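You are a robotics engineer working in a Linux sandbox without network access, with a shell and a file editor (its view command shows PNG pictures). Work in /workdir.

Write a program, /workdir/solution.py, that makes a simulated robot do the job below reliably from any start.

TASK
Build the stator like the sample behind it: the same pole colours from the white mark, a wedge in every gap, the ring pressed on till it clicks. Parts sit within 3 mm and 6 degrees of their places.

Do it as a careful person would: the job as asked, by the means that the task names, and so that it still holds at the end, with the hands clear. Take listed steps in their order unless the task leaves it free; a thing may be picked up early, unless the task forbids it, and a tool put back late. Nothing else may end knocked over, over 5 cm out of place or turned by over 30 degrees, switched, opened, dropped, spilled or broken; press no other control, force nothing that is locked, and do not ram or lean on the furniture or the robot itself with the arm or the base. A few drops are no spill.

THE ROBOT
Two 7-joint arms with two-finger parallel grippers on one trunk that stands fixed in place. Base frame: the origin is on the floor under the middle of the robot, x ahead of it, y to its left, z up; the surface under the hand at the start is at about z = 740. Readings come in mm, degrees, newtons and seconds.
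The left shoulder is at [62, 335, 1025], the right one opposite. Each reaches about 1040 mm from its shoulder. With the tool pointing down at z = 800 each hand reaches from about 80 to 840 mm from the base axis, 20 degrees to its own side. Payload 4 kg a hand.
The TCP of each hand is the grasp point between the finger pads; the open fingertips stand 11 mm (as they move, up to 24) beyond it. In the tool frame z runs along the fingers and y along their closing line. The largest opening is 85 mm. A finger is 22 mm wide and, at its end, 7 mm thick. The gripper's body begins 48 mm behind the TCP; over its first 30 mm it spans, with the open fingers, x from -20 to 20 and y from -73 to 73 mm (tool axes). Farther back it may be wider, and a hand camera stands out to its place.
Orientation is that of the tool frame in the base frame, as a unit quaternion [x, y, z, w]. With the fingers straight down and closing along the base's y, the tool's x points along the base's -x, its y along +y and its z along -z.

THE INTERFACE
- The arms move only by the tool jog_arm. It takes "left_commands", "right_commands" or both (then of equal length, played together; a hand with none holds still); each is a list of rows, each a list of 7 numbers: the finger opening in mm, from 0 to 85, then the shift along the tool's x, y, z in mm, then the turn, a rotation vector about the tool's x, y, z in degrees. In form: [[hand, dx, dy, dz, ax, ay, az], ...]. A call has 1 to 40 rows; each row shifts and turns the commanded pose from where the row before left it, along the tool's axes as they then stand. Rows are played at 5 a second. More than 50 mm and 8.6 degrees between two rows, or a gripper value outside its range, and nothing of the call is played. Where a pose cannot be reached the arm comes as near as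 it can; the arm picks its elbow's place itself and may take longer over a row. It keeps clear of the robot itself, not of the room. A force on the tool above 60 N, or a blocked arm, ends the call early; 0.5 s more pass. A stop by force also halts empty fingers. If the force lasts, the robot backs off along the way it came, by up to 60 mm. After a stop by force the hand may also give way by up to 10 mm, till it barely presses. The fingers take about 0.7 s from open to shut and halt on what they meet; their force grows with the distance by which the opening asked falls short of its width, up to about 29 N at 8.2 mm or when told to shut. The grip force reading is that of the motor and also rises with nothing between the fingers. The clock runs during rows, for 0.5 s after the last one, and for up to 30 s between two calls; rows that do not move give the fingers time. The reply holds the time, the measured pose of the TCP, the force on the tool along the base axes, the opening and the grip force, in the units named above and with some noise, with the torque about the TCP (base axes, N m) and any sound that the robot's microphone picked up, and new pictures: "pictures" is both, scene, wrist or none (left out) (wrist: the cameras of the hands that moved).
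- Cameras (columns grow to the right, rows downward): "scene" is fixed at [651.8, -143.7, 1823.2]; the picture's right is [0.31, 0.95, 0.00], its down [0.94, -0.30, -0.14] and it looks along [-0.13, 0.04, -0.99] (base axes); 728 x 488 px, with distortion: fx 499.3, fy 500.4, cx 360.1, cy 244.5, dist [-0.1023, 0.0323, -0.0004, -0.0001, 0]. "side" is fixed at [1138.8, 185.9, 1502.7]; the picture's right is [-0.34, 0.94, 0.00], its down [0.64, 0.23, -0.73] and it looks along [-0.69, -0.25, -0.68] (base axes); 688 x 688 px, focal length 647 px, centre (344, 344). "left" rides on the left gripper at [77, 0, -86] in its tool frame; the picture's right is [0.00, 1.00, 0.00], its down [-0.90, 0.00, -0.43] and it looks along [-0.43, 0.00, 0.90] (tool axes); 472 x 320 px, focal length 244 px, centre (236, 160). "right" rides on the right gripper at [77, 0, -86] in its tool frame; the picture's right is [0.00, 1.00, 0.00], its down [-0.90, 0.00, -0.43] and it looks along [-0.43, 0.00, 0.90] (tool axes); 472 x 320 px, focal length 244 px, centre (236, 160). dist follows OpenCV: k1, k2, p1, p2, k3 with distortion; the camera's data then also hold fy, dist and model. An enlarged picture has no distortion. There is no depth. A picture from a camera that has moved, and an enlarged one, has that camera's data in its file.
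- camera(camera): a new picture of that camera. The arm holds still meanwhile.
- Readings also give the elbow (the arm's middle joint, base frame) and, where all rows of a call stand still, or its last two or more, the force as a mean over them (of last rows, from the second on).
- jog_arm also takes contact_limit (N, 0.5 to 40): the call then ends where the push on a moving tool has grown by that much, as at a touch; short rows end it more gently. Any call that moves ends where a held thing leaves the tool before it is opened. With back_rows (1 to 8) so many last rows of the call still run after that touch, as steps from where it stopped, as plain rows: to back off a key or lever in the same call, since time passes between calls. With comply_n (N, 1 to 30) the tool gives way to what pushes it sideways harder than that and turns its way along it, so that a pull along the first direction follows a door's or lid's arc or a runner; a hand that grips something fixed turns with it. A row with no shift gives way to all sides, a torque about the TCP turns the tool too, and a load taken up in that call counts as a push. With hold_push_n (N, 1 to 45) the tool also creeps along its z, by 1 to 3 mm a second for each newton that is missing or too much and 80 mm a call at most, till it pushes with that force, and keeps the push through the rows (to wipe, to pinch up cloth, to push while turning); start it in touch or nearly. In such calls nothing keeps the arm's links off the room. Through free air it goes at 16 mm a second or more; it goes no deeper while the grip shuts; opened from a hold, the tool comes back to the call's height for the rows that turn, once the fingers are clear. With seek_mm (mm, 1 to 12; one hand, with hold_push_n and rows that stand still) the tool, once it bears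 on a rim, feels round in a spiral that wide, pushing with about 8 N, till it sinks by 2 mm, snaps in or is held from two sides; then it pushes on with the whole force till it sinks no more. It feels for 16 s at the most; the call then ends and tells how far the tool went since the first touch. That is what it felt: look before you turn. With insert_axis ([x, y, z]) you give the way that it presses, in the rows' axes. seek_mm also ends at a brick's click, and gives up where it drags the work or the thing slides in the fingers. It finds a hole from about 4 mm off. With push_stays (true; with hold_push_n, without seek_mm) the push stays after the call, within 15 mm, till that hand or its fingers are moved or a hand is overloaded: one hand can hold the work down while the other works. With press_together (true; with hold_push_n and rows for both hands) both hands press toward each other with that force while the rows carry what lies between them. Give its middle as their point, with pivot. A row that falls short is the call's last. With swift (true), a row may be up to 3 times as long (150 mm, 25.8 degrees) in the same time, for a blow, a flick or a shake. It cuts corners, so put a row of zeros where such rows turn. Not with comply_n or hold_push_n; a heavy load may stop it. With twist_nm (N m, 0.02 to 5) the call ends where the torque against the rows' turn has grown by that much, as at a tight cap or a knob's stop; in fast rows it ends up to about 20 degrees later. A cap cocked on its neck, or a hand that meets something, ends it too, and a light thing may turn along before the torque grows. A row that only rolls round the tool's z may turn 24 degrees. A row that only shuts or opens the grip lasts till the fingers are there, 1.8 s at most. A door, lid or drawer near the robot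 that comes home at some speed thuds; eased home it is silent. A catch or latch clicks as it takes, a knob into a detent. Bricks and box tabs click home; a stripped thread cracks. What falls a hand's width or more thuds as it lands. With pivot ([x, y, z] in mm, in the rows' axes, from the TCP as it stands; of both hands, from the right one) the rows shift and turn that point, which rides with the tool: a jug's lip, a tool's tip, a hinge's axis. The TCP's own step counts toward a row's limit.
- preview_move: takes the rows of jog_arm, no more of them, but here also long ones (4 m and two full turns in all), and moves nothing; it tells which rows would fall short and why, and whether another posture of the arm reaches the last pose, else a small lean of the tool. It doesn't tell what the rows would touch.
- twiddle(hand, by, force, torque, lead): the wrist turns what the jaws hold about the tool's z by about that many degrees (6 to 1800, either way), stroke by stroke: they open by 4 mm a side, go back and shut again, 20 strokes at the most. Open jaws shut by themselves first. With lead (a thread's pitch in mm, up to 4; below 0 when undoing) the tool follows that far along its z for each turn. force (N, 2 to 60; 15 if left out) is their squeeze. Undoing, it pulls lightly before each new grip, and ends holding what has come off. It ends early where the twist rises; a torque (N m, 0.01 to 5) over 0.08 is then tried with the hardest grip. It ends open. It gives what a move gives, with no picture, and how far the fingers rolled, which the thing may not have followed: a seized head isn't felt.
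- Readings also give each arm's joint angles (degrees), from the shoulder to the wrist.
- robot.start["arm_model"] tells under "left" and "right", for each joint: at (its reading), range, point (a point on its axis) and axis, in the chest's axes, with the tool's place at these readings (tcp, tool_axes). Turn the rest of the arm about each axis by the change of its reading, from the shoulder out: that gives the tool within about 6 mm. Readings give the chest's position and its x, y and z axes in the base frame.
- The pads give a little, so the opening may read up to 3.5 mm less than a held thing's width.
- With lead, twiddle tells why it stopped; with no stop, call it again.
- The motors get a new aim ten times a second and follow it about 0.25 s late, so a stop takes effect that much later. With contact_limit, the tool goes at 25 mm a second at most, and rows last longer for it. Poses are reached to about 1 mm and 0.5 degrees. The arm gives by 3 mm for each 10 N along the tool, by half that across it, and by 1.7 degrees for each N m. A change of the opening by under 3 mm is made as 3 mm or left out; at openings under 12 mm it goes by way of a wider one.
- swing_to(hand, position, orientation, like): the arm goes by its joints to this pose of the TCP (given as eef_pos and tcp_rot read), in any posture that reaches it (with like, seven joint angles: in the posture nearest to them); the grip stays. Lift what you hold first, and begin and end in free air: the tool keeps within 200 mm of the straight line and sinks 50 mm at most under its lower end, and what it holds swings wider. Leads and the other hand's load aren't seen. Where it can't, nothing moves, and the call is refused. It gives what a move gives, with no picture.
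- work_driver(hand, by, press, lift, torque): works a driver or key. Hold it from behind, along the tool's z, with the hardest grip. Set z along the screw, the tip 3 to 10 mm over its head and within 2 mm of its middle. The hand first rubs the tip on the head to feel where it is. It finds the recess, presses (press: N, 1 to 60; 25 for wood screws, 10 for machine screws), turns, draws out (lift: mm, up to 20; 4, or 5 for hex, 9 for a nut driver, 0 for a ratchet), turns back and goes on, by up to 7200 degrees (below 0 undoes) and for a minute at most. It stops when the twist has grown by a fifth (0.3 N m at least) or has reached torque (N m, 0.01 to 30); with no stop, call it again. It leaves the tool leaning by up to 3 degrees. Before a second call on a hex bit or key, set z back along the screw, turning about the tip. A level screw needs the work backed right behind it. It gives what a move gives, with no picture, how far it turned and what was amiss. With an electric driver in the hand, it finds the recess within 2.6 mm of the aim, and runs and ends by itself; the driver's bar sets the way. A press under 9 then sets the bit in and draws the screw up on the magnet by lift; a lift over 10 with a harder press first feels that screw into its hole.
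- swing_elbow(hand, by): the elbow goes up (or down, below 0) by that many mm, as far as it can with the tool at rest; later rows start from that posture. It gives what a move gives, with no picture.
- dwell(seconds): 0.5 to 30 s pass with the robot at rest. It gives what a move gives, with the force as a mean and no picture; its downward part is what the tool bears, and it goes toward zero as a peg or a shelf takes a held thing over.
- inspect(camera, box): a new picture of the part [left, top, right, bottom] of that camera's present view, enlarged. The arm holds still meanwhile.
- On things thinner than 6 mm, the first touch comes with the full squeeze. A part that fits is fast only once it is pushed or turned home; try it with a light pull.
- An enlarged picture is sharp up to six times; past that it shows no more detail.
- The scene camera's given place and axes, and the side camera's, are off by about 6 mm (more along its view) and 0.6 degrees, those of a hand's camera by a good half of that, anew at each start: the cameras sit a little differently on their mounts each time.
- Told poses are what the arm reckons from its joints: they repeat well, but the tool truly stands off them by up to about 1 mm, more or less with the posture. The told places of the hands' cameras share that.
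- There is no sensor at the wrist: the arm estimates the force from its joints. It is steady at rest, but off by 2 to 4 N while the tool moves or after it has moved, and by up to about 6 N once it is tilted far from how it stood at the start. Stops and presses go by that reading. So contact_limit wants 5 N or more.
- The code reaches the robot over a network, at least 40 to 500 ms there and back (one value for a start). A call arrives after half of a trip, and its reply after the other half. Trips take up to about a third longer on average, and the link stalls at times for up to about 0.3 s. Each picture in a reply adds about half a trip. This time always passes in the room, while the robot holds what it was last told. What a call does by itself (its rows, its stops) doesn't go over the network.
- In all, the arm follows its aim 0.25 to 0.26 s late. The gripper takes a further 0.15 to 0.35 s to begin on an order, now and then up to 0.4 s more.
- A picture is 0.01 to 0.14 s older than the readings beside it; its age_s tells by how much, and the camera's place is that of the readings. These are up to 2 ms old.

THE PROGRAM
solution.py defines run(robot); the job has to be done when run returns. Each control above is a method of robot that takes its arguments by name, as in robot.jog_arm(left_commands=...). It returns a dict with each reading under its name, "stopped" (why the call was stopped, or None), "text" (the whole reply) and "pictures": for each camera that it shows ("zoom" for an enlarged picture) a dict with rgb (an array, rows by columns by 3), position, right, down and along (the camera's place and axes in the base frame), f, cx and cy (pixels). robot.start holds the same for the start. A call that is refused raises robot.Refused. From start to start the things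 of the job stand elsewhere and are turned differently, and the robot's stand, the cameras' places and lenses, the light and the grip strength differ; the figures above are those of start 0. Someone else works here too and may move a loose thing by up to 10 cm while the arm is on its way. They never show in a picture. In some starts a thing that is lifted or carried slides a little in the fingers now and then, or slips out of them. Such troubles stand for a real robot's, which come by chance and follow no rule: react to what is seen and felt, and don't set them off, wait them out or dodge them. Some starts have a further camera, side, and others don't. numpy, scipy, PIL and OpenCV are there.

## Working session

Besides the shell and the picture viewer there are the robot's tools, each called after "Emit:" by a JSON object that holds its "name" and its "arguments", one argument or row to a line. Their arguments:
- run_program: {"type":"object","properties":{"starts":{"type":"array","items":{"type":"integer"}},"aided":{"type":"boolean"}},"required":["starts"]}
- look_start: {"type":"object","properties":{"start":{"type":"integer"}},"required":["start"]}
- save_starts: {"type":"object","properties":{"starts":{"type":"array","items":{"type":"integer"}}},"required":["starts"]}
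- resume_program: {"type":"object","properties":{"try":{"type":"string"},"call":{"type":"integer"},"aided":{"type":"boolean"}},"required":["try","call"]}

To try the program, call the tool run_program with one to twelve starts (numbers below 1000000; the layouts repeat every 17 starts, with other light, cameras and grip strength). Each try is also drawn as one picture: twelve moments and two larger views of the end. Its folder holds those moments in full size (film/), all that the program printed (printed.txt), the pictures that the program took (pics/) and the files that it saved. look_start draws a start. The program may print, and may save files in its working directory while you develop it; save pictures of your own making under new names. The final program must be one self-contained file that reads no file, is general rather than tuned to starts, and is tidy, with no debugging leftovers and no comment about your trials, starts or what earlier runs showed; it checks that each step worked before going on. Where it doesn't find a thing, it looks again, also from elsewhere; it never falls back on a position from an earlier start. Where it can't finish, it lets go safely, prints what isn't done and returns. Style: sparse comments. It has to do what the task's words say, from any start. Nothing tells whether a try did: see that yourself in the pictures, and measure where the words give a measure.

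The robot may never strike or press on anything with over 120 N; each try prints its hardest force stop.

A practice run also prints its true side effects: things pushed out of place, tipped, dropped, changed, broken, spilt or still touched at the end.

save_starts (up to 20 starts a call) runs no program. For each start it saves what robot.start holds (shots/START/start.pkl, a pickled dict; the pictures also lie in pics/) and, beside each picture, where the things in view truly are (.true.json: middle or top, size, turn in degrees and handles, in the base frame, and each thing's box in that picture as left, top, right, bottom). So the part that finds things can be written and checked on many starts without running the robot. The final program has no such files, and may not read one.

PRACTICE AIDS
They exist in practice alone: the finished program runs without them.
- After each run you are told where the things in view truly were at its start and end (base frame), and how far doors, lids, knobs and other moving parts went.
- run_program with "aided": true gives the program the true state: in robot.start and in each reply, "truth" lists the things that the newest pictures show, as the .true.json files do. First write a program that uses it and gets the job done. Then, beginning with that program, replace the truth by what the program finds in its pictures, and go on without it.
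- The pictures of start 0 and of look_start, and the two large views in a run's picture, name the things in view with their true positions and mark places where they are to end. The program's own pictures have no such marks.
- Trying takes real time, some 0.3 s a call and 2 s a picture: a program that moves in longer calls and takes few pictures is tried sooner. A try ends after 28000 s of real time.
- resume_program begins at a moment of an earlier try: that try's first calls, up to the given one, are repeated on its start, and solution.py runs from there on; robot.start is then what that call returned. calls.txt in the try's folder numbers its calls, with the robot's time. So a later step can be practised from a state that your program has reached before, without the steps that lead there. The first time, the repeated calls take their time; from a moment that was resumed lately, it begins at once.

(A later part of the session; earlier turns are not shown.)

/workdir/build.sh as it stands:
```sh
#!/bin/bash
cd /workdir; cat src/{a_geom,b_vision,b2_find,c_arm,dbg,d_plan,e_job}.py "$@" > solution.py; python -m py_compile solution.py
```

Emit:
{"name": "run_program", "arguments": {
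  "starts": [85,87,89,91,93,95,97,99],
  "aided": true
}}

```text
start 85: the program ran to its end; ended at 729 s after 309 calls; force stops 0; side effects: none; picture: runs/028_start85/film.png
truly, at the start (base frame, mm): red pole middle [645.0, 89.0, 773.0], turned -60.0 degrees; coil wedge middle [383.0, -382.0, 766.0], turned -93.0 degrees; yellow pole middle [415.0, -97.0, 773.0], turned -172.0 degrees; coil wedge middle [414.0, -307.0, 766.0], turned -86.0 degrees; blue pole middle [412.0, 75.0, 773.0], turned 157.0 degrees; coil wedge middle [396.0, -506.0, 766.0], turned 164.0 degrees; red pole middle [628.0, 213.0, 773.0], turned 143.0 degrees; coil wedge middle [428.0, -370.0, 766.0], turned -9.0 degrees; yellow pole middle [507.0, -13.0, 773.0], turned 60.0 degrees; coil wedge middle [500.0, -286.0, 766.0], turned 76.0 degrees; blue pole middle [514.0, 109.0, 773.0], turned 163.0 degrees; coil wedge middle [496.0, -476.0, 766.0], turned -138.0 degrees; locking ring middle [693.0, -388.0, 756.0], turned -112.0 degrees; sample stator middle [784.0, -87.0, 815.0], turned -88.0 degrees
truly, at the end (base frame, mm): red pole middle [507.0, -170.0, 787.0], turned 179.0 degrees; coil wedge middle [508.0, -197.0, 780.0], turned -151.0 degrees; yellow pole middle [531.0, -211.0, 787.0], turned -120.0 degrees; coil wedge middle [554.0, -223.0, 780.0], turned -89.0 degrees; blue pole middle [578.0, -211.0, 787.0], turned -58.0 degrees; coil wedge middle [601.0, -144.0, 780.0], turned 30.0 degrees; red pole middle [603.0, -170.0, 787.0], turned 1.0 degrees; coil wedge middle [601.0, -197.0, 780.0], turned -29.0 degrees; yellow pole middle [579.0, -129.0, 787.0], turned 61.0 degrees; coil wedge middle [555.0, -117.0, 780.0], turned 89.0 degrees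; blue pole middle [531.0, -128.0, 787.0], turned 119.0 degrees; coil wedge middle [509.0, -144.0, 780.0], turned 149.0 degrees; locking ring middle [555.0, -170.0, 817.0], turned 90.0 degrees
Done: poles and wedges are seated and the ring has clicked. [] 3

start 87: the program ran to its end; ended at 1358 s after 527 calls; force stops 0; side effects: none; picture: runs/028_start87/film.png
truly, at the start (base frame, mm): red pole middle [605.0, 231.0, 773.0], turned -109.0 degrees; coil wedge middle [391.0, -169.0, 766.0], turned 96.0 degrees; yellow pole middle [413.0, 184.0, 773.0], turned 44.0 degrees; coil wedge middle [395.0, -219.0, 766.0], turned -49.0 degrees; blue pole middle [407.0, 348.0, 773.0], turned -156.0 degrees; coil wedge middle [409.0, -288.0, 766.0], turned 156.0 degrees; red pole middle [650.0, 361.0, 773.0], turned 69.0 degrees; coil wedge middle [462.0, -147.0, 766.0], turned -21.0 degrees; yellow pole middle [634.0, 140.0, 773.0], turned -71.0 degrees; coil wedge middle [476.0, -263.0, 766.0], turned -101.0 degrees; blue pole middle [411.0, 261.0, 773.0], turned -167.0 degrees; coil wedge middle [542.0, -242.0, 766.0], turned -142.0 degrees; locking ring middle [679.0, -287.0, 756.0], turned -84.0 degrees
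truly, at the end (base frame, mm): red pole middle [602.0, -20.0, 787.0], turned 0.0 degrees; coil wedge middle [601.0, -47.0, 780.0], turned -30.0 degrees; yellow pole middle [531.0, -61.0, 787.0], turned -120.0 degrees; coil wedge middle [508.0, -47.0, 780.0], turned -151.0 degrees; blue pole middle [578.0, -61.0, 787.0], turned -60.0 degrees; coil wedge middle [555.0, -73.0, 780.0], turned -90.0 degrees; red pole middle [507.0, -20.0, 787.0], turned 180.0 degrees; coil wedge middle [556.0, 33.0, 780.0], turned 91.0 degrees; yellow pole middle [579.0, 21.0, 787.0], turned 60.0 degrees; coil wedge middle [602.0, 7.0, 780.0], turned 30.0 degrees; blue pole middle [532.0, 22.0, 787.0], turned 121.0 degrees; coil wedge middle [509.0, 7.0, 780.0], turned 151.0 degrees; locking ring middle [555.0, -20.0, 817.0], turned 90.0 degrees
Done: poles and wedges are seated and the ring has clicked. ['701 left arm stopped on its ', '940 ring does not go in', '997 ring is no longer where ', '1107 ring does not go in'] 9

start 89: the program ran to its end; ended at 890 s after 356 calls; force stops 0; side effects: none; picture: runs/028_start89/film.png
truly, at the start (base frame, mm): red pole middle [741.0, 187.0, 773.0], turned -98.0 degrees; coil wedge middle [497.0, -216.0, 766.0], turned -71.0 degrees; yellow pole middle [502.0, 70.0, 773.0], turned 7.0 degrees; coil wedge middle [482.0, -271.0, 766.0], turned -68.0 degrees; blue pole middle [549.0, 243.0, 773.0], turned 158.0 degrees; coil wedge middle [490.0, -412.0, 766.0], turned -85.0 degrees; red pole middle [716.0, 300.0, 773.0], turned -3.0 degrees; coil wedge middle [537.0, -329.0, 766.0], turned -1.0 degrees; yellow pole middle [731.0, 42.0, 773.0], turned -65.0 degrees; coil wedge middle [536.0, -269.0, 766.0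], turned -121.0 degrees; blue pole middle [583.0, 171.0, 773.0], turned 176.0 degrees; coil wedge middle [555.0, -483.0, 766.0], turned -108.0 degrees; locking ring middle [733.0, -302.0, 756.0], turned -61.0 degrees; sample stator middle [874.0, 64.0, 815.0], turned -88.0 degrees
truly, at the end (base frame, mm): red pole middle [607.0, -120.0, 787.0], turned -179.0 degrees; coil wedge middle [702.0, -147.0, 780.0], turned -32.0 degrees; yellow pole middle [631.0, -161.0, 787.0], turned -120.0 degrees; coil wedge middle [609.0, -146.0, 780.0], turned -150.0 degrees; blue pole middle [631.0, -79.0, 787.0], turned 120.0 degrees; coil wedge middle [655.0, -174.0, 780.0], turned -89.0 degrees; red pole middle [702.0, -120.0, 787.0], turned -1.0 degrees; coil wedge middle [702.0, -93.0, 780.0], turned 30.0 degrees; yellow pole middle [679.0, -79.0, 787.0], turned 60.0 degrees; coil wedge middle [655.0, -67.0, 780.0], turned 91.0 degrees; blue pole middle [678.0, -161.0, 787.0], turned -59.0 degrees; coil wedge middle [608.0, -93.0, 780.0], turned 150.0 degrees; locking ring middle [655.0, -120.0, 817.0], turned 89.0 degrees
Done: poles and wedges are seated and the ring has clicked. ['367 blue pole slipped out of'] 5

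start 91: the program ran to its end; ended at 847 s after 335 calls; force stops 0; side effects: none; picture: runs/028_start91/film.png
truly, at the start (base frame, mm): red pole middle [583.0, 205.0, 773.0], turned -121.0 degrees; coil wedge middle [416.0, -137.0, 766.0], turned -85.0 degrees; yellow pole middle [389.0, 114.0, 773.0], turned -175.0 degrees; coil wedge middle [412.0, -232.0, 766.0], turned -58.0 degrees; blue pole middle [420.0, 298.0, 773.0], turned 178.0 degrees; coil wedge middle [419.0, -393.0, 766.0], turned -72.0 degrees; red pole middle [519.0, 283.0, 773.0], turned 28.0 degrees; coil wedge middle [471.0, -252.0, 766.0], turned -19.0 degrees; yellow pole middle [598.0, 73.0, 773.0], turned -124.0 degrees; coil wedge middle [401.0, -282.0, 766.0], turned 73.0 degrees; blue pole middle [498.0, 151.0, 773.0], turned 157.0 degrees; coil wedge middle [509.0, -318.0, 766.0], turned -83.0 degrees; locking ring middle [650.0, -320.0, 756.0], turned -87.0 degrees
truly, at the end (base frame, mm): red pole middle [507.0, -70.0, 787.0], turned -179.0 degrees; coil wedge middle [602.0, -43.0, 780.0], turned 31.0 degrees; yellow pole middle [531.0, -111.0, 787.0], turned -120.0 degrees; coil wedge middle [602.0, -97.0, 780.0], turned -28.0 degrees; blue pole middle [578.0, -112.0, 787.0], turned -59.0 degrees; coil wedge middle [554.0, -124.0, 780.0], turned -89.0 degrees; red pole middle [603.0, -70.0, 787.0], turned 1.0 degrees; coil wedge middle [555.0, -16.0, 780.0], turned 92.0 degrees; yellow pole middle [579.0, -29.0, 787.0], turned 61.0 degrees; coil wedge middle [509.0, -96.0, 780.0], turned -150.0 degrees; blue pole middle [531.0, -29.0, 787.0], turned 120.0 degrees; coil wedge middle [508.0, -43.0, 780.0], turned 150.0 degrees; locking ring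 middle [555.0, -70.0, 817.0], turned 90.0 degrees
Done: poles and wedges are seated and the ring has clicked. ['515 ring is no longer where '] 4

start 93: the program ran to its end; ended at 744 s after 311 calls; force stops 0; side effects: none; picture: runs/028_start93/film.png
truly, at the start (base frame, mm): red pole middle [674.0, 134.0, 773.0], turned 130.0 degrees; coil wedge middle [477.0, -192.0, 766.0], turned -77.0 degrees; yellow pole middle [392.0, 27.0, 773.0], turned -4.0 degrees; coil wedge middle [397.0, -249.0, 766.0], turned -71.0 degrees; blue pole middle [494.0, 285.0, 773.0], turned 92.0 degrees; coil wedge middle [437.0, -413.0, 766.0], turned 173.0 degrees; red pole middle [716.0, 280.0, 773.0], turned 98.0 degrees; coil wedge middle [561.0, -184.0, 766.0], turned -12.0 degrees; yellow pole middle [570.0, 56.0, 773.0], turned -73.0 degrees; coil wedge middle [529.0, -245.0, 766.0], turned 62.0 degrees; blue pole middle [480.0, 165.0, 773.0], turned -168.0 degrees; coil wedge middle [523.0, -327.0, 766.0], turned -101.0 degrees; locking ring middle [681.0, -339.0, 756.0], turned -61.0 degrees
truly, at the end (base frame, mm): red pole middle [603.0, -70.0, 787.0], turned 0.0 degrees; coil wedge middle [601.0, -98.0, 780.0], turned -30.0 degrees; yellow pole middle [531.0, -111.0, 787.0], turned -120.0 degrees; coil wedge middle [509.0, -96.0, 780.0], turned -150.0 degrees; blue pole middle [578.0, -112.0, 787.0], turned -59.0 degrees; coil wedge middle [555.0, -124.0, 780.0], turned -89.0 degrees; red pole middle [508.0, -70.0, 787.0], turned -180.0 degrees; coil wedge middle [509.0, -43.0, 780.0], turned 150.0 degrees; yellow pole middle [579.0, -29.0, 787.0], turned 61.0 degrees; coil wedge middle [556.0, -17.0, 780.0], turned 90.0 degrees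; blue pole middle [531.0, -29.0, 787.0], turned 120.0 degrees; coil wedge middle [602.0, -43.0, 780.0], turned 29.0 degrees; locking ring middle [555.0, -70.0, 817.0], turned 89.0 degrees
Done: poles and wedges are seated and the ring has clicked. [] 3

start 95: the program ran to its end; ended at 879 s after 312 calls; force stops 0; side effects: none; picture: runs/028_start95/film.png
truly, at the start (base frame, mm): red pole middle [781.0, 257.0, 773.0], turned -24.0 degrees; coil wedge middle [538.0, -201.0, 766.0], turned -114.0 degrees; yellow pole middle [509.0, 158.0, 773.0], turned 37.0 degrees; coil wedge middle [491.0, -251.0, 766.0], turned 86.0 degrees; blue pole middle [515.0, 269.0, 773.0], turned -15.0 degrees; coil wedge middle [603.0, -401.0, 766.0], turned -153.0 degrees; red pole middle [647.0, 323.0, 773.0], turned 59.0 degrees; coil wedge middle [575.0, -130.0, 766.0], turned -18.0 degrees; yellow pole middle [666.0, 173.0, 773.0], turned 162.0 degrees; coil wedge middle [586.0, -267.0, 766.0], turned -68.0 degrees; blue pole middle [649.0, 248.0, 773.0], turned -176.0 degrees; coil wedge middle [540.0, -341.0, 766.0], turned 97.0 degrees; locking ring middle [753.0, -208.0, 756.0], turned -59.0 degrees
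truly, at the end (base frame, mm): red pole middle [607.0, -20.0, 787.0], turned -180.0 degrees; coil wedge middle [701.0, -47.0, 780.0], turned -29.0 degrees; yellow pole middle [631.0, -61.0, 787.0], turned -119.0 degrees; coil wedge middle [608.0, -47.0, 780.0], turned -150.0 degrees; blue pole middle [679.0, -61.0, 787.0], turned -60.0 degrees; coil wedge middle [654.0, 34.0, 780.0], turned 91.0 degrees; red pole middle [703.0, -20.0, 787.0], turned 1.0 degrees; coil wedge middle [608.0, 7.0, 780.0], turned 150.0 degrees; yellow pole middle [679.0, 21.0, 787.0], turned 60.0 degrees; coil wedge middle [702.0, 7.0, 780.0], turned 30.0 degrees; blue pole middle [631.0, 21.0, 787.0], turned 120.0 degrees; coil wedge middle [654.0, -73.0, 780.0], turned -88.0 degrees; locking ring middle [655.0, -20.0, 817.0], turned 90.0 degrees
Done: poles and wedges are seated and the ring has clicked. [] 3

start 97: the program ran to its end; ended at 1121 s after 483 calls; force stops 0; side effects: none; picture: runs/028_start97/film.png
truly, at the start (base frame, mm): red pole middle [671.0, 278.0, 773.0], turned -69.0 degrees; coil wedge middle [537.0, -159.0, 766.0], turned -62.0 degrees; yellow pole middle [400.0, 177.0, 773.0], turned 7.0 degrees; coil wedge middle [431.0, -267.0, 766.0], turned -22.0 degrees; blue pole middle [410.0, 270.0, 773.0], turned -146.0 degrees; coil wedge middle [551.0, -300.0, 766.0], turned 108.0 degrees; red pole middle [517.0, 203.0, 773.0], turned -12.0 degrees; coil wedge middle [473.0, -166.0, 766.0], turned -29.0 degrees; yellow pole middle [624.0, 187.0, 773.0], turned -81.0 degrees; coil wedge middle [410.0, -194.0, 766.0], turned 76.0 degrees; blue pole middle [601.0, 272.0, 773.0], turned 37.0 degrees; coil wedge middle [496.0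, -318.0, 766.0], turned -128.0 degrees; locking ring middle [699.0, -206.0, 756.0], turned -69.0 degrees
truly, at the end (base frame, mm): red pole middle [507.0, -20.0, 787.0], turned 179.0 degrees; coil wedge middle [509.0, 7.0, 780.0], turned 149.0 degrees; yellow pole middle [531.0, -61.0, 787.0], turned -120.0 degrees; coil wedge middle [554.0, -74.0, 780.0], turned -90.0 degrees; blue pole middle [578.0, -61.0, 787.0], turned -59.0 degrees; coil wedge middle [555.0, 34.0, 780.0], turned 90.0 degrees; red pole middle [603.0, -20.0, 787.0], turned 1.0 degrees; coil wedge middle [601.0, 7.0, 780.0], turned 31.0 degrees; yellow pole middle [579.0, 21.0, 787.0], turned 60.0 degrees; coil wedge middle [509.0, -47.0, 780.0], turned -150.0 degrees; blue pole middle [531.0, 22.0, 787.0], turned 120.0 degrees; coil wedge middle [600.0, -47.0, 780.0], turned -29.0 degrees; locking ring middle [555.0, -20.0, 817.0], turned -88.0 degrees
Done: poles and wedges are seated and the ring has clicked. ['255 red pole slipped out of ', '440 wedge slipped out of the', '953 ring does not go in'] 8

start 99: the program ran to its end; ended at 1046 s after 418 calls; force stops 0; side effects: none; picture: runs/028_start99/film.png
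truly, at the start (base frame, mm): red pole middle [712.0, 163.0, 773.0], turned -51.0 degrees; coil wedge middle [515.0, -314.0, 766.0], turned -58.0 degrees; yellow pole middle [499.0, -15.0, 773.0], turned 24.0 degrees; coil wedge middle [508.0, -393.0, 766.0], turned -20.0 degrees; blue pole middle [500.0, 153.0, 773.0], turned -162.0 degrees; coil wedge middle [597.0, -500.0, 766.0], turned 167.0 degrees; red pole middle [666.0, 228.0, 773.0], turned 102.0 degrees; coil wedge middle [649.0, -322.0, 766.0], turned -106.0 degrees; yellow pole middle [602.0, 75.0, 773.0], turned -55.0 degrees; coil wedge middle [565.0, -351.0, 766.0], turned 116.0 degrees; blue pole middle [530.0, 63.0, 773.0], turned -174.0 degrees; coil wedge middle [673.0, -407.0, 766.0], turned 76.0 degrees; locking ring middle [849.0, -299.0, 756.0], turned -44.0 degrees; sample stator middle [847.0, 19.0, 815.0], turned -92.0 degrees
truly, at the end (base frame, mm): red pole middle [607.0, -120.0, 787.0], turned -180.0 degrees; coil wedge middle [655.0, -174.0, 780.0], turned -90.0 degrees; yellow pole middle [631.0, -161.0, 787.0], turned -120.0 degrees; coil wedge middle [608.0, -147.0, 780.0], turned -148.0 degrees; blue pole middle [631.0, -79.0, 787.0], turned 120.0 degrees; coil wedge middle [702.0, -93.0, 780.0], turned 31.0 degrees; red pole middle [702.0, -120.0, 787.0], turned -1.0 degrees; coil wedge middle [655.0, -67.0, 780.0], turned 90.0 degrees; yellow pole middle [679.0, -79.0, 787.0], turned 61.0 degrees; coil wedge middle [701.0, -146.0, 780.0], turned -31.0 degrees; blue pole middle [679.0, -161.0, 787.0], turned -60.0 degrees; coil wedge middle [608.0, -93.0, 780.0], turned 151.0 degrees; locking ring middle [655.0, -120.0, 817.0], turned 91.0 degrees
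Done: poles and wedges are seated and the ring has clicked. ['188 yellow pole slipped out ', '313 yellow pole slipped out '] 7
```

```bash
cd /workdir && ./build.sh; for s in 87 97; do echo == $s; awk '/^ring to/{f=1} f' runs/028_start$s/log.txt | grep -v -e "Trying" -e "rings" -e "^survey" -e "    held" -e "predicted" | sed -z 's/\n      -> / #/g' | cut -c1-165 | tail -n +8 | head -86; done
```

```text
== 87
ring to 90 by right from [555. -20.] t 557.0
  seated [0.35, -0.16, 3.16, -0.22, 0.12, -0.03] 0.36 12 ERR [-7.3, 67.6, 19.9] -17 tilt 37 [] #59 seated
  locate ring [559.65, -79.32, 785.81, 29.35, -29.57, 101.16] 0.77 ERR [-1.9, 0.8, -2.3] 180 tilt 37 #60 ring
  locate ring [561.57, -82.06, 789.58, 25.17, -28.88, 100.43] 0.64 ERR [-0.3, -1.5, 1.7] 179 tilt 37 #61 ring
  locate ring [560.57, -78.75, 788.98, 29.26, -30.28, 100.46] 0.88 ERR [-1.1, 1.2, 0.7] 179 tilt 37 #62 ring
  plan right 1.7 w 22.0 tilt 21 16 twist -95 72 goal [555. -20. 801.] 0
  hover [560.31, -79.5, 788.82, 29.4, -30.21, 100.85] 0.76 1.0 ERR [-1.3, 0.5, 0.6] 180 tilt 37 #63 hover
  grip True 22.1 [-1.1 -0.6  2.2] [0.04, 0.01, 0.48, 0.11, -0.05, -0.22] 633.1
DROP ring [ 39. -83.   0.] []
TROUBLE xxx D [(34.7, []), (47.1, [])]
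ring to 90 by left from [555. -20.] t 339.2
   off [0.99, -2.48, 3.07, 0.24, 0.03, -0.23]
  seated [0.25, -0.04, 0.03, -0.11, -0.01, -0.25] 0.41 12 ERR [-25.8, 83.3, 17.6] -22 tilt 35 [] #64 seated
  locate ring [578.98, -92.54, 785.03, 31.15, -18.75, 107.7] 0.69 ERR [-0.8, 6.3, -1.5] 178 tilt 35 #65 ring
  locate ring [576.54, -93.25, 781.3, 31.54, -18.19, 108.97] 0.68 ERR [-3.2, 6.0, -5.2] 179 tilt 35 #66 ring
  plan left 1.9 w 22.0 tilt 7 24 twist -14 -81 goal [555. -20. 801.] 0
  hover [576.46, -93.09, 781.45, 31.48, -18.24, 108.74] 0.67 1.0 ERR [-3.3, 6.1, -5.1] 179 tilt 35 #67 hover
   stop ["stopped in row 7 (left hand): the force on the tool changed by as much as was asked; the commanded pose now lies on the row's line, as far along as the too
TROUBLE the left arm stopped on its way [(36.3, []), (47.1, [])]
ring to 90 by right from [555. -20.] t 643.0
  seated [0.01, -0.35, -0.12, 0.0, 0.11, -0.08] 0.29 12 ERR [-33.5, 80.0, 17.7] -33 tilt 35 [] #68 seated
   off [1.01, 2.07, 1.88, 0.15, 0.0, 0.5]
  locate ring [583.74, -92.0, 788.55, 35.86, -25.73, 115.12] 0.76 ERR [-2.8, 3.9, 1.2] 178 tilt 35 #69 ring
  locate ring [582.03, -89.52, 782.71, 31.57, -19.51, 118.23] 0.63 ERR [-4.5, 7.9, -3.8] 179 tilt 35 #70 ring
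  locate ring [583.64, -91.33, 787.96, 34.11, -26.42, 116.64] 0.85 ERR [-3.1, 4.9, 0.9] -180 tilt 35 #71 ring
  plan right 1.6 w 22.0 tilt 20 16 twist -80 72 goal [555. -20. 801.] 0
  hover [583.61, -91.78, 787.56, 34.15, -26.4, 116.74] 0.71 1.0 ERR [-3.1, 4.5, 0.5] -180 tilt 35 #72 hover
  grip True 22.1 [ 0.  -0.6  2.6] [-0.31, -0.0, -1.24, -0.24, 0.27, 0.06] 786.4
DROP ring [  9. -18.   0.] []
TROUBLE xxx D [(36.3, []), (47.1, [])]
ring to 90 by left from [555. -20.] t 831.8
  seated [0.0, 0.02, -0.15, 0.14, 0.11, -0.22] 0.35 12 ERR [-24.8, 46.5, 6.4] -34 tilt 33 [] #73 seated
  locate ring [576.76, -62.96, 794.35, 35.85, -23.04, 118.73] 0.81 ERR [-1.6, 1.1, -3.8] -180 tilt 33 #74 ring
  locate ring [578.24, -64.73, 795.14, 38.54, -25.5, 115.67] 0.74 ERR [-0.1, -1.5, -3.5] 178 tilt 33 #75 ring
  plan left 2.7 w 22.0 tilt 7 32 twist -5 -96 goal [555. -20. 801.] 0
  hover [578.33, -64.28, 795.12, 38.86, -25.27, 116.53] 0.51 1.0 ERR [-0.0, -0.7, -3.6] 179 tilt 33 #76 hover
  grip True 22.1 [-0.4  0.9  2.6] [0.14, -0.36, 0.68, -0.16, 0.11, 0.13] 886.8
  measure [0.78, -0.48, -0.04, -0.15, -0.34, 0.65] 0.65 H [-0.26, -0.01, -0.2, -0.01, -0.0, 0.03] 0.96 22.1 [-1.  1.  0.] ERR [-0.1, -5.7, 1.0] 180 tilt 6 #77 held
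  entry [0.49, -0.78, 22.88, -0.11, 0.1, 0.3]
  down False 2 [-0.46, -0.01, 9.43, -0.03, 0.2, -0.32] [-0.8  2.9  2.2] 22.1
  down True 2 [-0.56, -0.09, 9.33, -0.23, 0.2, -0.43] [-5.2  5.9 14.6] 22.1
  down True 2 [-0.48, -0.06, 9.6, -0.41, 0.38, -0.46] [-4.   4.8 14.2] 22.1
  measure [0.5, 0.14, 0.14, 0.77, 0.34, 0.26] 0.65 H [-0.33, 0.33, -0.09, -0.0, -0.0, 0.03] 0.95 22.1 [-1.1  3.1  0.2] ERR [0.9, -5.5, 1.3] -179 tilt 6 #78 held
  entry [-0.89, -0.38, 23.97, -0.16, 0.21, -0.23]
  down True 2 [-0.56, -0.31, 8.81, 0.11, 0.03, 0.12] [-4.   2.9 12.6] 22.1
  down True 2 [-0.6, -0.32, 8.7, 0.19, -0.05, 0.1] [-4.3  4.  13. ] 22.1
  down True 2 [-0.6, -0.32, 8.7, 0.19, -0.05, 0.1] [-4.3  4.  12.7] 22.1
  measure [0.54, 0.07, 0.29, 0.48, 0.27, 0.14] 0.68 H [-0.42, 0.23, -0.32, -0.01, -0.0, 0.01] 0.95 22.1 [-0.8  1.7  0.3] ERR [1.3, -4.4, 0.9] -179 tilt 6 #79 held
  entry [-0.18, -0.19, 24.29, 0.2, 0.07, 0.39]
  down True 2 [-0.16, -0.48, 8.58, -0.17, -0.21, -0.01] [-2.1  2.1 11.2] 22.1
  down True 2 [-0.29, -0.3, 8.84, -0.04, -0.03, -0.13] [-3.8  3.6 13.9] 22.1
  down True 2 [-0.16, -0.5, 8.58, -0.02, -0.21, -0.05] [-3.7  3.4 14.1] 22.1
  measure [0.67, -0.31, 0.59, 0.05, 1.02, 0.14] 0.75 H [-0.32, 0.16, -0.25, -0.0, -0.0, 0.0] 0.96 22.1 [-2.3  0.2  1. ] ERR [0.7, -3.4, 1.3] -179 tilt 6 #80 held
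  entry [-0.15, -0.02, 23.92, -0.25, -0.35, -0.24]
  down False 2 [-0.53, 0.68, 8.71, -0.04, 0.47, -0.13] [-1.8  1.   2.5] 22.1
  down True 2 [-0.75, 0.78, 8.74, -0.06, 0.49, -0.21] [-4.3  2.7 13.3] 22.1
  down True 2 [-0.75, 0.78, 8.74, -0.06, 0.49, -0.21] [-4.2  2.6 13.2] 22.1
  measure [0.57, 0.43, 0.3, 0.35, 1.06, -0.25] 0.77 H [-0.39, -0.15, -0.08, -0.0, -0.0, 0.03] 0.95 22.1 [-1.3  2.2 -0.1] ERR [1.0, -2.1, 1.6] -179 tilt 5 #81 held
  entry [-0.26, -0.46, 24.21, -0.01, 0.12, 0.02]
  down True 2 [-0.04, 0.13, 7.01, -0.01, 0.12, 0.02] [-2.3  4.3 11.7] 22.1
  down True 2 [-0.04, 0.13, 7.01, -0.01, 0.12, 0.02] [-2.2  4.1 11.9] 22.1
  down True 2 [-0.04, 0.13, 7.01, -0.01, 0.12, 0.02] [-2.5  4.3 11.6] 22.1
TROUBLE the ring does not go in [(22.1, []), (85.1, [])]
  in hand [0.43, 0.29, -0.5, -0.15, 1.98, -0.65] 0.85 22.1 ERR [-1.0, 2.8, -1.5] -179 tilt 35 #82 inhand
  set down [0.88, -0.11, -2.43, 0.04, 0.09, 0.37] [-1.6  0.2  2.5] 0.85
ring to 90 by right from [555. -20.] t 842.0
  seated [0.04, -0.05, 2.75, -0.22, -0.02, -0.12] 0.33 12 ERR [-27.2, 52.0, 10.5] -32 tilt 32 [] #83 seated
  locate ring [576.53, -65.5, 793.18, 33.48, -18.8, 118.09] 0.8 ERR [-3.9, 3.9, -3.6] 180 tilt 32 #84 ring
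  locate ring [576.02, -66.97, 788.65, 33.78, -18.55, 119.01] 0.67 ERR [-4.4, 2.5, -8.2] -179 tilt 32 #85 ring
  plan right 1.3 w 22.0 tilt 16 16 twist -88 72 goal [555. -20. 801.] 0
  hover [575.95, -66.23, 788.77, 33.64, -18.67, 118.51] 0.37 1.0 ERR [-4.4, 3.2, -8.0] -180 tilt 32 #86 hover
TROUBLE the ring is no longer where it was seen [(36.1, []), (36.3, [])]
ring to 90 by left from [555. -20.] t 955.7
  seated [0.16, -0.11, 0.47, 0.13, 0.01, -0.25] 0.37 12 ERR [-26.9, 51.4, 8.0] -32 tilt 32 [] #87 seated
  locate ring [575.99, -66.29, 791.64, 30.39, -21.49, 120.85] 0.81 ERR [-4.7, 3.1, -4.6] -176 tilt 32 #88 ring
  locate ring [580.21, -67.64, 794.91, 40.32, -24.07, 114.71] 0.71 ERR [-0.0, 0.6, -3.1] 178 tilt 32 #89 ring
  plan left 2.9 w 22.0 tilt 7 32 twist -6 -96 goal [555. -20. 801.] 0
  hover [579.68, -67.27, 795.13, 40.4, -24.0, 114.93] 0.64 1.0 ERR [-0.5, 1.0, -2.9] 179 tilt 32 #90 hover
  grip True 22.1 [-1.2  1.6  2.6] [0.65, 0.96, 0.14, 0.11, 0.2, 0.26] 1051.2
  measure [0.01, -0.32, 0.1, -0.51, -0.12, 0.27] 0.69 H [-0.22, 0.22, -0.04, -0.0, -0.0, 0.01] 0.98 22.1 [-1.8  2.9  0.7] ERR [0.8, -5.5, 2.2] 179 tilt 7 #91 held
  entry [-0.97, 0.37, 23.84, 0.06, 0.25, 0.09]
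  down False 2 [-0.09, -0.02, 10.17, -0.14, -0.26, -0.02] [-0.4  3.4  0.7] 22.1
  down False 2 [-0.3, 0.08, 10.41, -0.14, -0.1, -0.02] [-0.5  2.3  0.6] 22.1
  down True 2 [-0.28, 0.37, 10.56, -0.13, -0.0, -0.27] [-4.   5.1 14.7] 22.1
  measure [0.35, -0.16, -0.35, 0.22, 0.22, 0.24] 0.69 H [-0.38, 0.3, -0.23, -0.01, -0.0, -0.0] 0.97 22.1 [-1.3  1.9  0.5] ERR [0.8, -5.0, 1.1] -180 tilt 7 #92 held
  entry [0.5, 0.75, 24.38, 0.23, 0.14, -0.41]
== 97
ring to 90 by right from [555. -20.] t 713.6
  seated [-0.22, -0.11, -0.53, -0.19, -0.03, 0.1] 0.35 12 ERR [-47.1, 79.8, 18.0] -14 tilt 35 [] #78 seated
  locate ring [597.63, -92.83, 784.42, 35.82, -16.08, 103.61] 0.89 ERR [-2.8, 1.2, -1.6] -179 tilt 35 #79 ring
  locate ring [597.77, -92.6, 785.76, 36.43, -16.12, 103.33] 0.92 ERR [-2.6, 1.4, -0.4] -180 tilt 35 #80 ring
  plan right 1.6 w 22.0 tilt 19 16 twist -101 72 goal [555. -20. 801.] 0
  hover [598.09, -93.26, 786.34, 36.47, -16.07, 103.49] 0.91 1.0 ERR [-2.3, 0.8, 0.2] -179 tilt 35 #81 hover
  grip True 22.1 [-0.3 -2.2 -1.6] [0.05, -0.28, -0.0, 0.19, 0.06, 0.2] 773.9
DROP ring [ 7. -9.  0.] []
TROUBLE xxx D [(37.2, []), (47.3, [])]
ring to 90 by left from [555. -20.] t 561.9
  seated [-0.21, -0.18, -0.31, -0.25, -0.06, -0.28] 0.42 12 ERR [-7.7, 6.8, -8.4] -14 tilt 7 [] #82 seated
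  locate ring [561.05, -24.57, 813.67, 5.42, -3.25, 106.35] 0.8 ERR [-0.4, 0.1, 4.1] -178 tilt 7 #83 ring
  locate ring [560.25, -24.35, 809.71, 8.24, -0.55, 104.87] 0.91 ERR [-0.3, 0.4, 0.1] -179 tilt 7 #84 ring
  plan left 0.1 w 22.0 tilt 7 0 twist -28 -45 goal [554. -19. 801.] 0
  hover [560.97, -24.69, 810.22, 8.25, -0.52, 105.31] 0.91 1.0 ERR [0.4, 0.0, 0.6] -179 tilt 7 #85 hover
  grip True 22.1 [-1.4  0.5  0.5] [0.25, -0.55, 0.51, -0.16, 0.14, 0.16] 841.1
DROP ring [ 34. -44.   0.] []
TROUBLE xxx D [(47.3, []), (47.3, [])]
ring to 90 by right from [555. -20.] t 784.3
  seated [-0.06, -0.41, -0.22, -0.11, -0.03, 0.04] 0.3 12 ERR [-31.5, 45.6, 6.3] -11 tilt 32 [] #86 seated
  locate ring [581.26, -63.43, 793.03, 38.2, -14.55, 98.53] 0.75 ERR [-3.0, -4.0, -5.6] 177 tilt 32 #87 ring
  locate ring [583.34, -64.42, 794.25, 40.66, -15.7, 98.82] 0.71 ERR [-0.9, -5.2, -4.7] 178 tilt 32 #88 ring
  plan right 2.0 w 22.0 tilt 23 16 twist -105 72 goal [555. -20. 801.] 0
  hover [583.14, -64.04, 794.62, 40.78, -15.54, 99.31] 0.46 1.0 ERR [-1.0, -4.8, -4.3] 178 tilt 32 #89 hover
  grip True 22.1 [-1.6 -0.9 -0.6] [0.12, -0.45, -0.05, 0.32, -0.26, 0.19] 898.6
  measure [1.91, -0.06, -0.13, -0.58, 0.28, 0.08] 0.72 H [-0.29, -0.41, 0.2, -0.01, -0.0, 0.01] 0.82 22.1 [-1.7 -1.5 -2.1] ERR [0.2, 3.9, 1.4] -179 tilt 6 #90 held
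  entry [0.2, 0.53, 23.99, 0.28, -0.01, -0.32]
  down False 2 [-0.13, -0.52, 9.04, -0.13, 0.32, 0.3] [-2.5  0.7  2.1] 22.1
  down True 2 [-0.08, -0.45, 8.93, -0.05, 0.24, 0.29] [-4.9 -1.2 12.6] 22.1
  down True 2 [-0.08, -0.45, 8.93, -0.05, 0.24, 0.29] [-4.9 -1.2 12.7] 22.1
  measure [0.4, -0.14, -0.16, 0.09, 0.71, 0.06] 0.7 H [-0.25, -0.27, -0.08, -0.0, -0.0, 0.01] 0.85 22.1 [-1.8 -1.4 -1.2] ERR [0.1, 3.7, 1.3] -180 tilt 6 #91 held
  entry [0.03, 0.19, 23.83, -0.1, 0.06, -0.04]
  down True 2 [-0.85, 0.09, 7.93, -0.1, 0.06, -0.04] [-3.9 -1.8  9.9] 22.1
  down True 2 [-1.0, -0.09, 7.82, -0.16, -0.02, 0.13] [-5.4 -3.9 11.7] 22.1
  down True 2 [-0.99, 0.16, 7.81, -0.01, -0.03, 0.03] [-5.1 -3.9 11.5] 22.1
  measure [-0.21, -0.3, 0.64, -0.29, 0.61, 0.12] 0.73 H [-0.04, -0.37, -0.03, -0.01, -0.0, 0.03] 0.82 22.1 [-1.6 -0.9 -1.9] ERR [-0.6, 3.5, 0.8] -179 tilt 5 #92 held
  entry [-0.13, 0.81, 23.33, 0.19, -0.23, 0.06]
  down True 2 [-0.94, -0.03, 7.84, 0.04, 0.09, 0.17] [-4.8 -1.7  8.9] 22.1
  down True 2 [-0.94, -0.03, 7.84, 0.04, 0.09, 0.17] [-3.9 -2.4  8.7] 22.1
  down True 2 [-0.94, -0.03, 7.84, 0.04, 0.09, 0.17] [-4.1 -2.4  8.8] 22.1
  measure [-0.43, -0.42, 1.03, -0.51, 0.61, 0.25] 0.74 H [-0.11, -0.36, -0.16, -0.0, -0.0, 0.01] 0.87 22.1 [ 0.2 -1.9 -0.8] ERR [-0.1, 4.2, 1.5] -180 tilt 6 #93 held
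  entry [0.2, 0.43, 24.67, 0.19, 0.3, -0.13]
  down True 2 [-0.72, 0.32, 8.16, -0.05, 0.22, -0.1] [-1.9 -1.9  8.3] 22.1
  down True 2 [-0.72, 0.32, 8.16, -0.05, 0.22, -0.1] [-3.1 -4.6 10.7] 22.1
  down True 2 [-0.7, 0.32, 7.94, -0.05, 0.06, -0.1] [-2.6 -4.1 10. ] 22.1
  measure [-0.28, -0.05, 0.7, 0.27, 0.44, 0.26] 0.7 H [-0.2, -0.5, 0.02, -0.0, -0.0, 0.03] 0.85 22.1 [-1.4 -2.2 -2.1] ERR [0.3, 4.1, 1.3] -179 tilt 6 #94 held
  entry [-0.3, -0.95, 24.08, -0.27, 0.01, 0.11]
  down True 2 [-1.0, -0.16, 8.2, 0.05, 0.17, 0.07] [-3.7 -1.5 10.8] 22.1
  down True 2 [-1.07, -0.19, 8.32, 0.14, 0.26, 0.14] [-3.1 -2.5 10.8] 22.1
  down True 2 [-1.0, -0.06, 8.2, 0.05, 0.17, 0.07] [-3.7 -1.4 10.6] 22.1
TROUBLE the ring does not go in [(47.3, []), (22.1, [])]
  in hand [0.24, 0.06, 0.36, 0.09, 0.03, 0.06] 0.73 22.1 ERR [-2.0, -3.3, -2.8] 179 tilt 33 #95 inhand
  set down [2.09, 0.15, -0.03, 0.16, 0.18, -0.16] [-2.2 -1.2 -1.4] 0.73
   off [1.02, -1.75, 2.65, -0.16, 0.15, 0.06]
ring to 90 by left from [555. -20.] t 1006.3
  seated [-0.08, -0.25, -0.75, -0.02, 0.05, -0.2] 0.37 12 ERR [-32.8, 46.6, 6.1] -9 tilt 32 [] #96 seated
  locate ring [581.77, -60.14, 787.96, 35.18, -9.03, 99.32] 0.78 ERR [-3.4, 0.5, -10.5] 180 tilt 32 #97 ring
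  locate ring [582.16, -62.8, 795.47, 39.42, -16.14, 99.34] 0.73 ERR [-3.1, -3.5, -3.3] -179 tilt 32 #98 ring
  plan left 4.3 w 22.0 tilt 10 40 twist -31 -109 goal [554. -19. 801.] 0
  hover [582.31, -62.63, 795.79, 39.29, -16.27, 98.89] 0.56 1.0 ERR [-3.0, -3.5, -2.9] -180 tilt 32 #99 hover
  grip True 22.1 [1.1 1.3 0.9] [-0.16, 0.92, 0.11, 0.08, 0.25, 0.12] 1060.3
  measure [0.63, 0.42, -0.15, 0.61, 1.77, -0.1] 0.76 H [-0.07, 0.1, -0.48, -0.01, -0.01, 0.0] 0.92 22.1 [ 1.9  2.5 -2.5] ERR [0.2, -2.9, 1.1] 180 tilt 5 #100 held
  entry [0.79, 1.12, 24.66, 0.0, 0.32, -0.32]
  down True 2 [-0.78, 0.05, 5.68, -0.06, 0.4, 0.21] [0.4 0.9 8.2] 22.1
  down True 2 [-0.85, -0.04, 5.85, -0.11, 0.51, 0.32] [0.  3.  8.9] 22.1
  down True 2 [-0.73, 0.15, 5.7, 0.01, 0.48, 0.19] [-0.7  2.4  9. ] 22.1
  measure [0.66, 0.27, 1.94, -0.34, 0.91, -0.38] 0.71 H [-0.05, 0.41, -0.31, -0.0, -0.0, -0.04] 0.9 22.1 [ 0.   1.8 -1.5] ERR [-0.4, -2.0, 1.7] 179 tilt 5 #101 held
  entry [0.62, -0.2, 23.56, 0.01, -0.08, 0.08]
  down True 2 [-1.29, -0.39, 6.25, -0.09, 0.18, 0.03] [-0.3  2.5  7.9] 22.1
  down True 2 [-1.68, -0.3, 6.02, 0.01, 0.02, -0.18] [-0.3  4.5  8.3] 22.1
  down True 2 [-1.52, -0.5, 6.1, -0.07, -0.05, -0.15] [-0.4  4.5  8.6] 22.1
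  measure [0.48, 0.06, -0.19, -0.21, 2.07, 0.4] 0.84 H [-0.05, 0.24, -0.34, -0.01, -0.0, -0.04] 0.88 22.1 [ 0.3  1.  -0.8] ERR [-1.0, -1.0, 1.3] 180 tilt 4 #102 held
  entry [-1.0, -0.45, 23.61, -0.08, -0.03, 0.36]
  down True 2 [0.12, -0.38, 3.83, -0.25, 0.05, 0.07] [ 2.8 -0.1  1.8] 22.1
  seated [-0.16, -0.06, 1.66, -0.31, -0.09, 0.39] 0.85 1 ERR [-0.6, 0.7, 0.5] -1 tilt 0 [] #103 seated
  press left 12 120
  press right 12 -115
  touch left [554.4  57.2 860.2] [-2.8  2.1  0.6]
  touch right [554.9 -96.9 859.4] [-1.4 -1.5 -1.1]
  push 22 left [554.9  56.5 856.7] [-8.8  9.  20.5] ['heard: snap']
  push 22 right [555.4 -96.9 856.3] [-6.5 -8.2 20.3] ['heard: snap']
Done: poles and wedges are seated and the ring has clicked.
```

```bash
cd /workdir; ls; cat build.sh; wc -l src/*.py solution.py
```

```text
__pycache__
build.sh
my
pics
runs
shots
solution.py
src
src_v2
src_v3
src_v4
start0
#!/bin/bash
cd /workdir; cat src/{a_geom,b_vision,b2_find,c_arm,dbg,d_plan,e_job}.py "$@" > solution.py; python -m py_compile solution.py
   278 src/a_geom.py
   433 src/b2_find.py
   109 src/b_vision.py
   177 src/c_arm.py
    91 src/d_plan.py
    27 src/dbg.py
   634 src/e_job.py
    45 src/exp1.py
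    52 src/exp2.py
    13 src/exp3.py
    30 src/exp4.py
    11 src/exp5.py
    15 src/exp6.py
    14 src/exp7.py
    22 src/x_drop.py
    14 src/x_resume.py
    20 src/x_ring.py
  1749 solution.py
  3734 total
```

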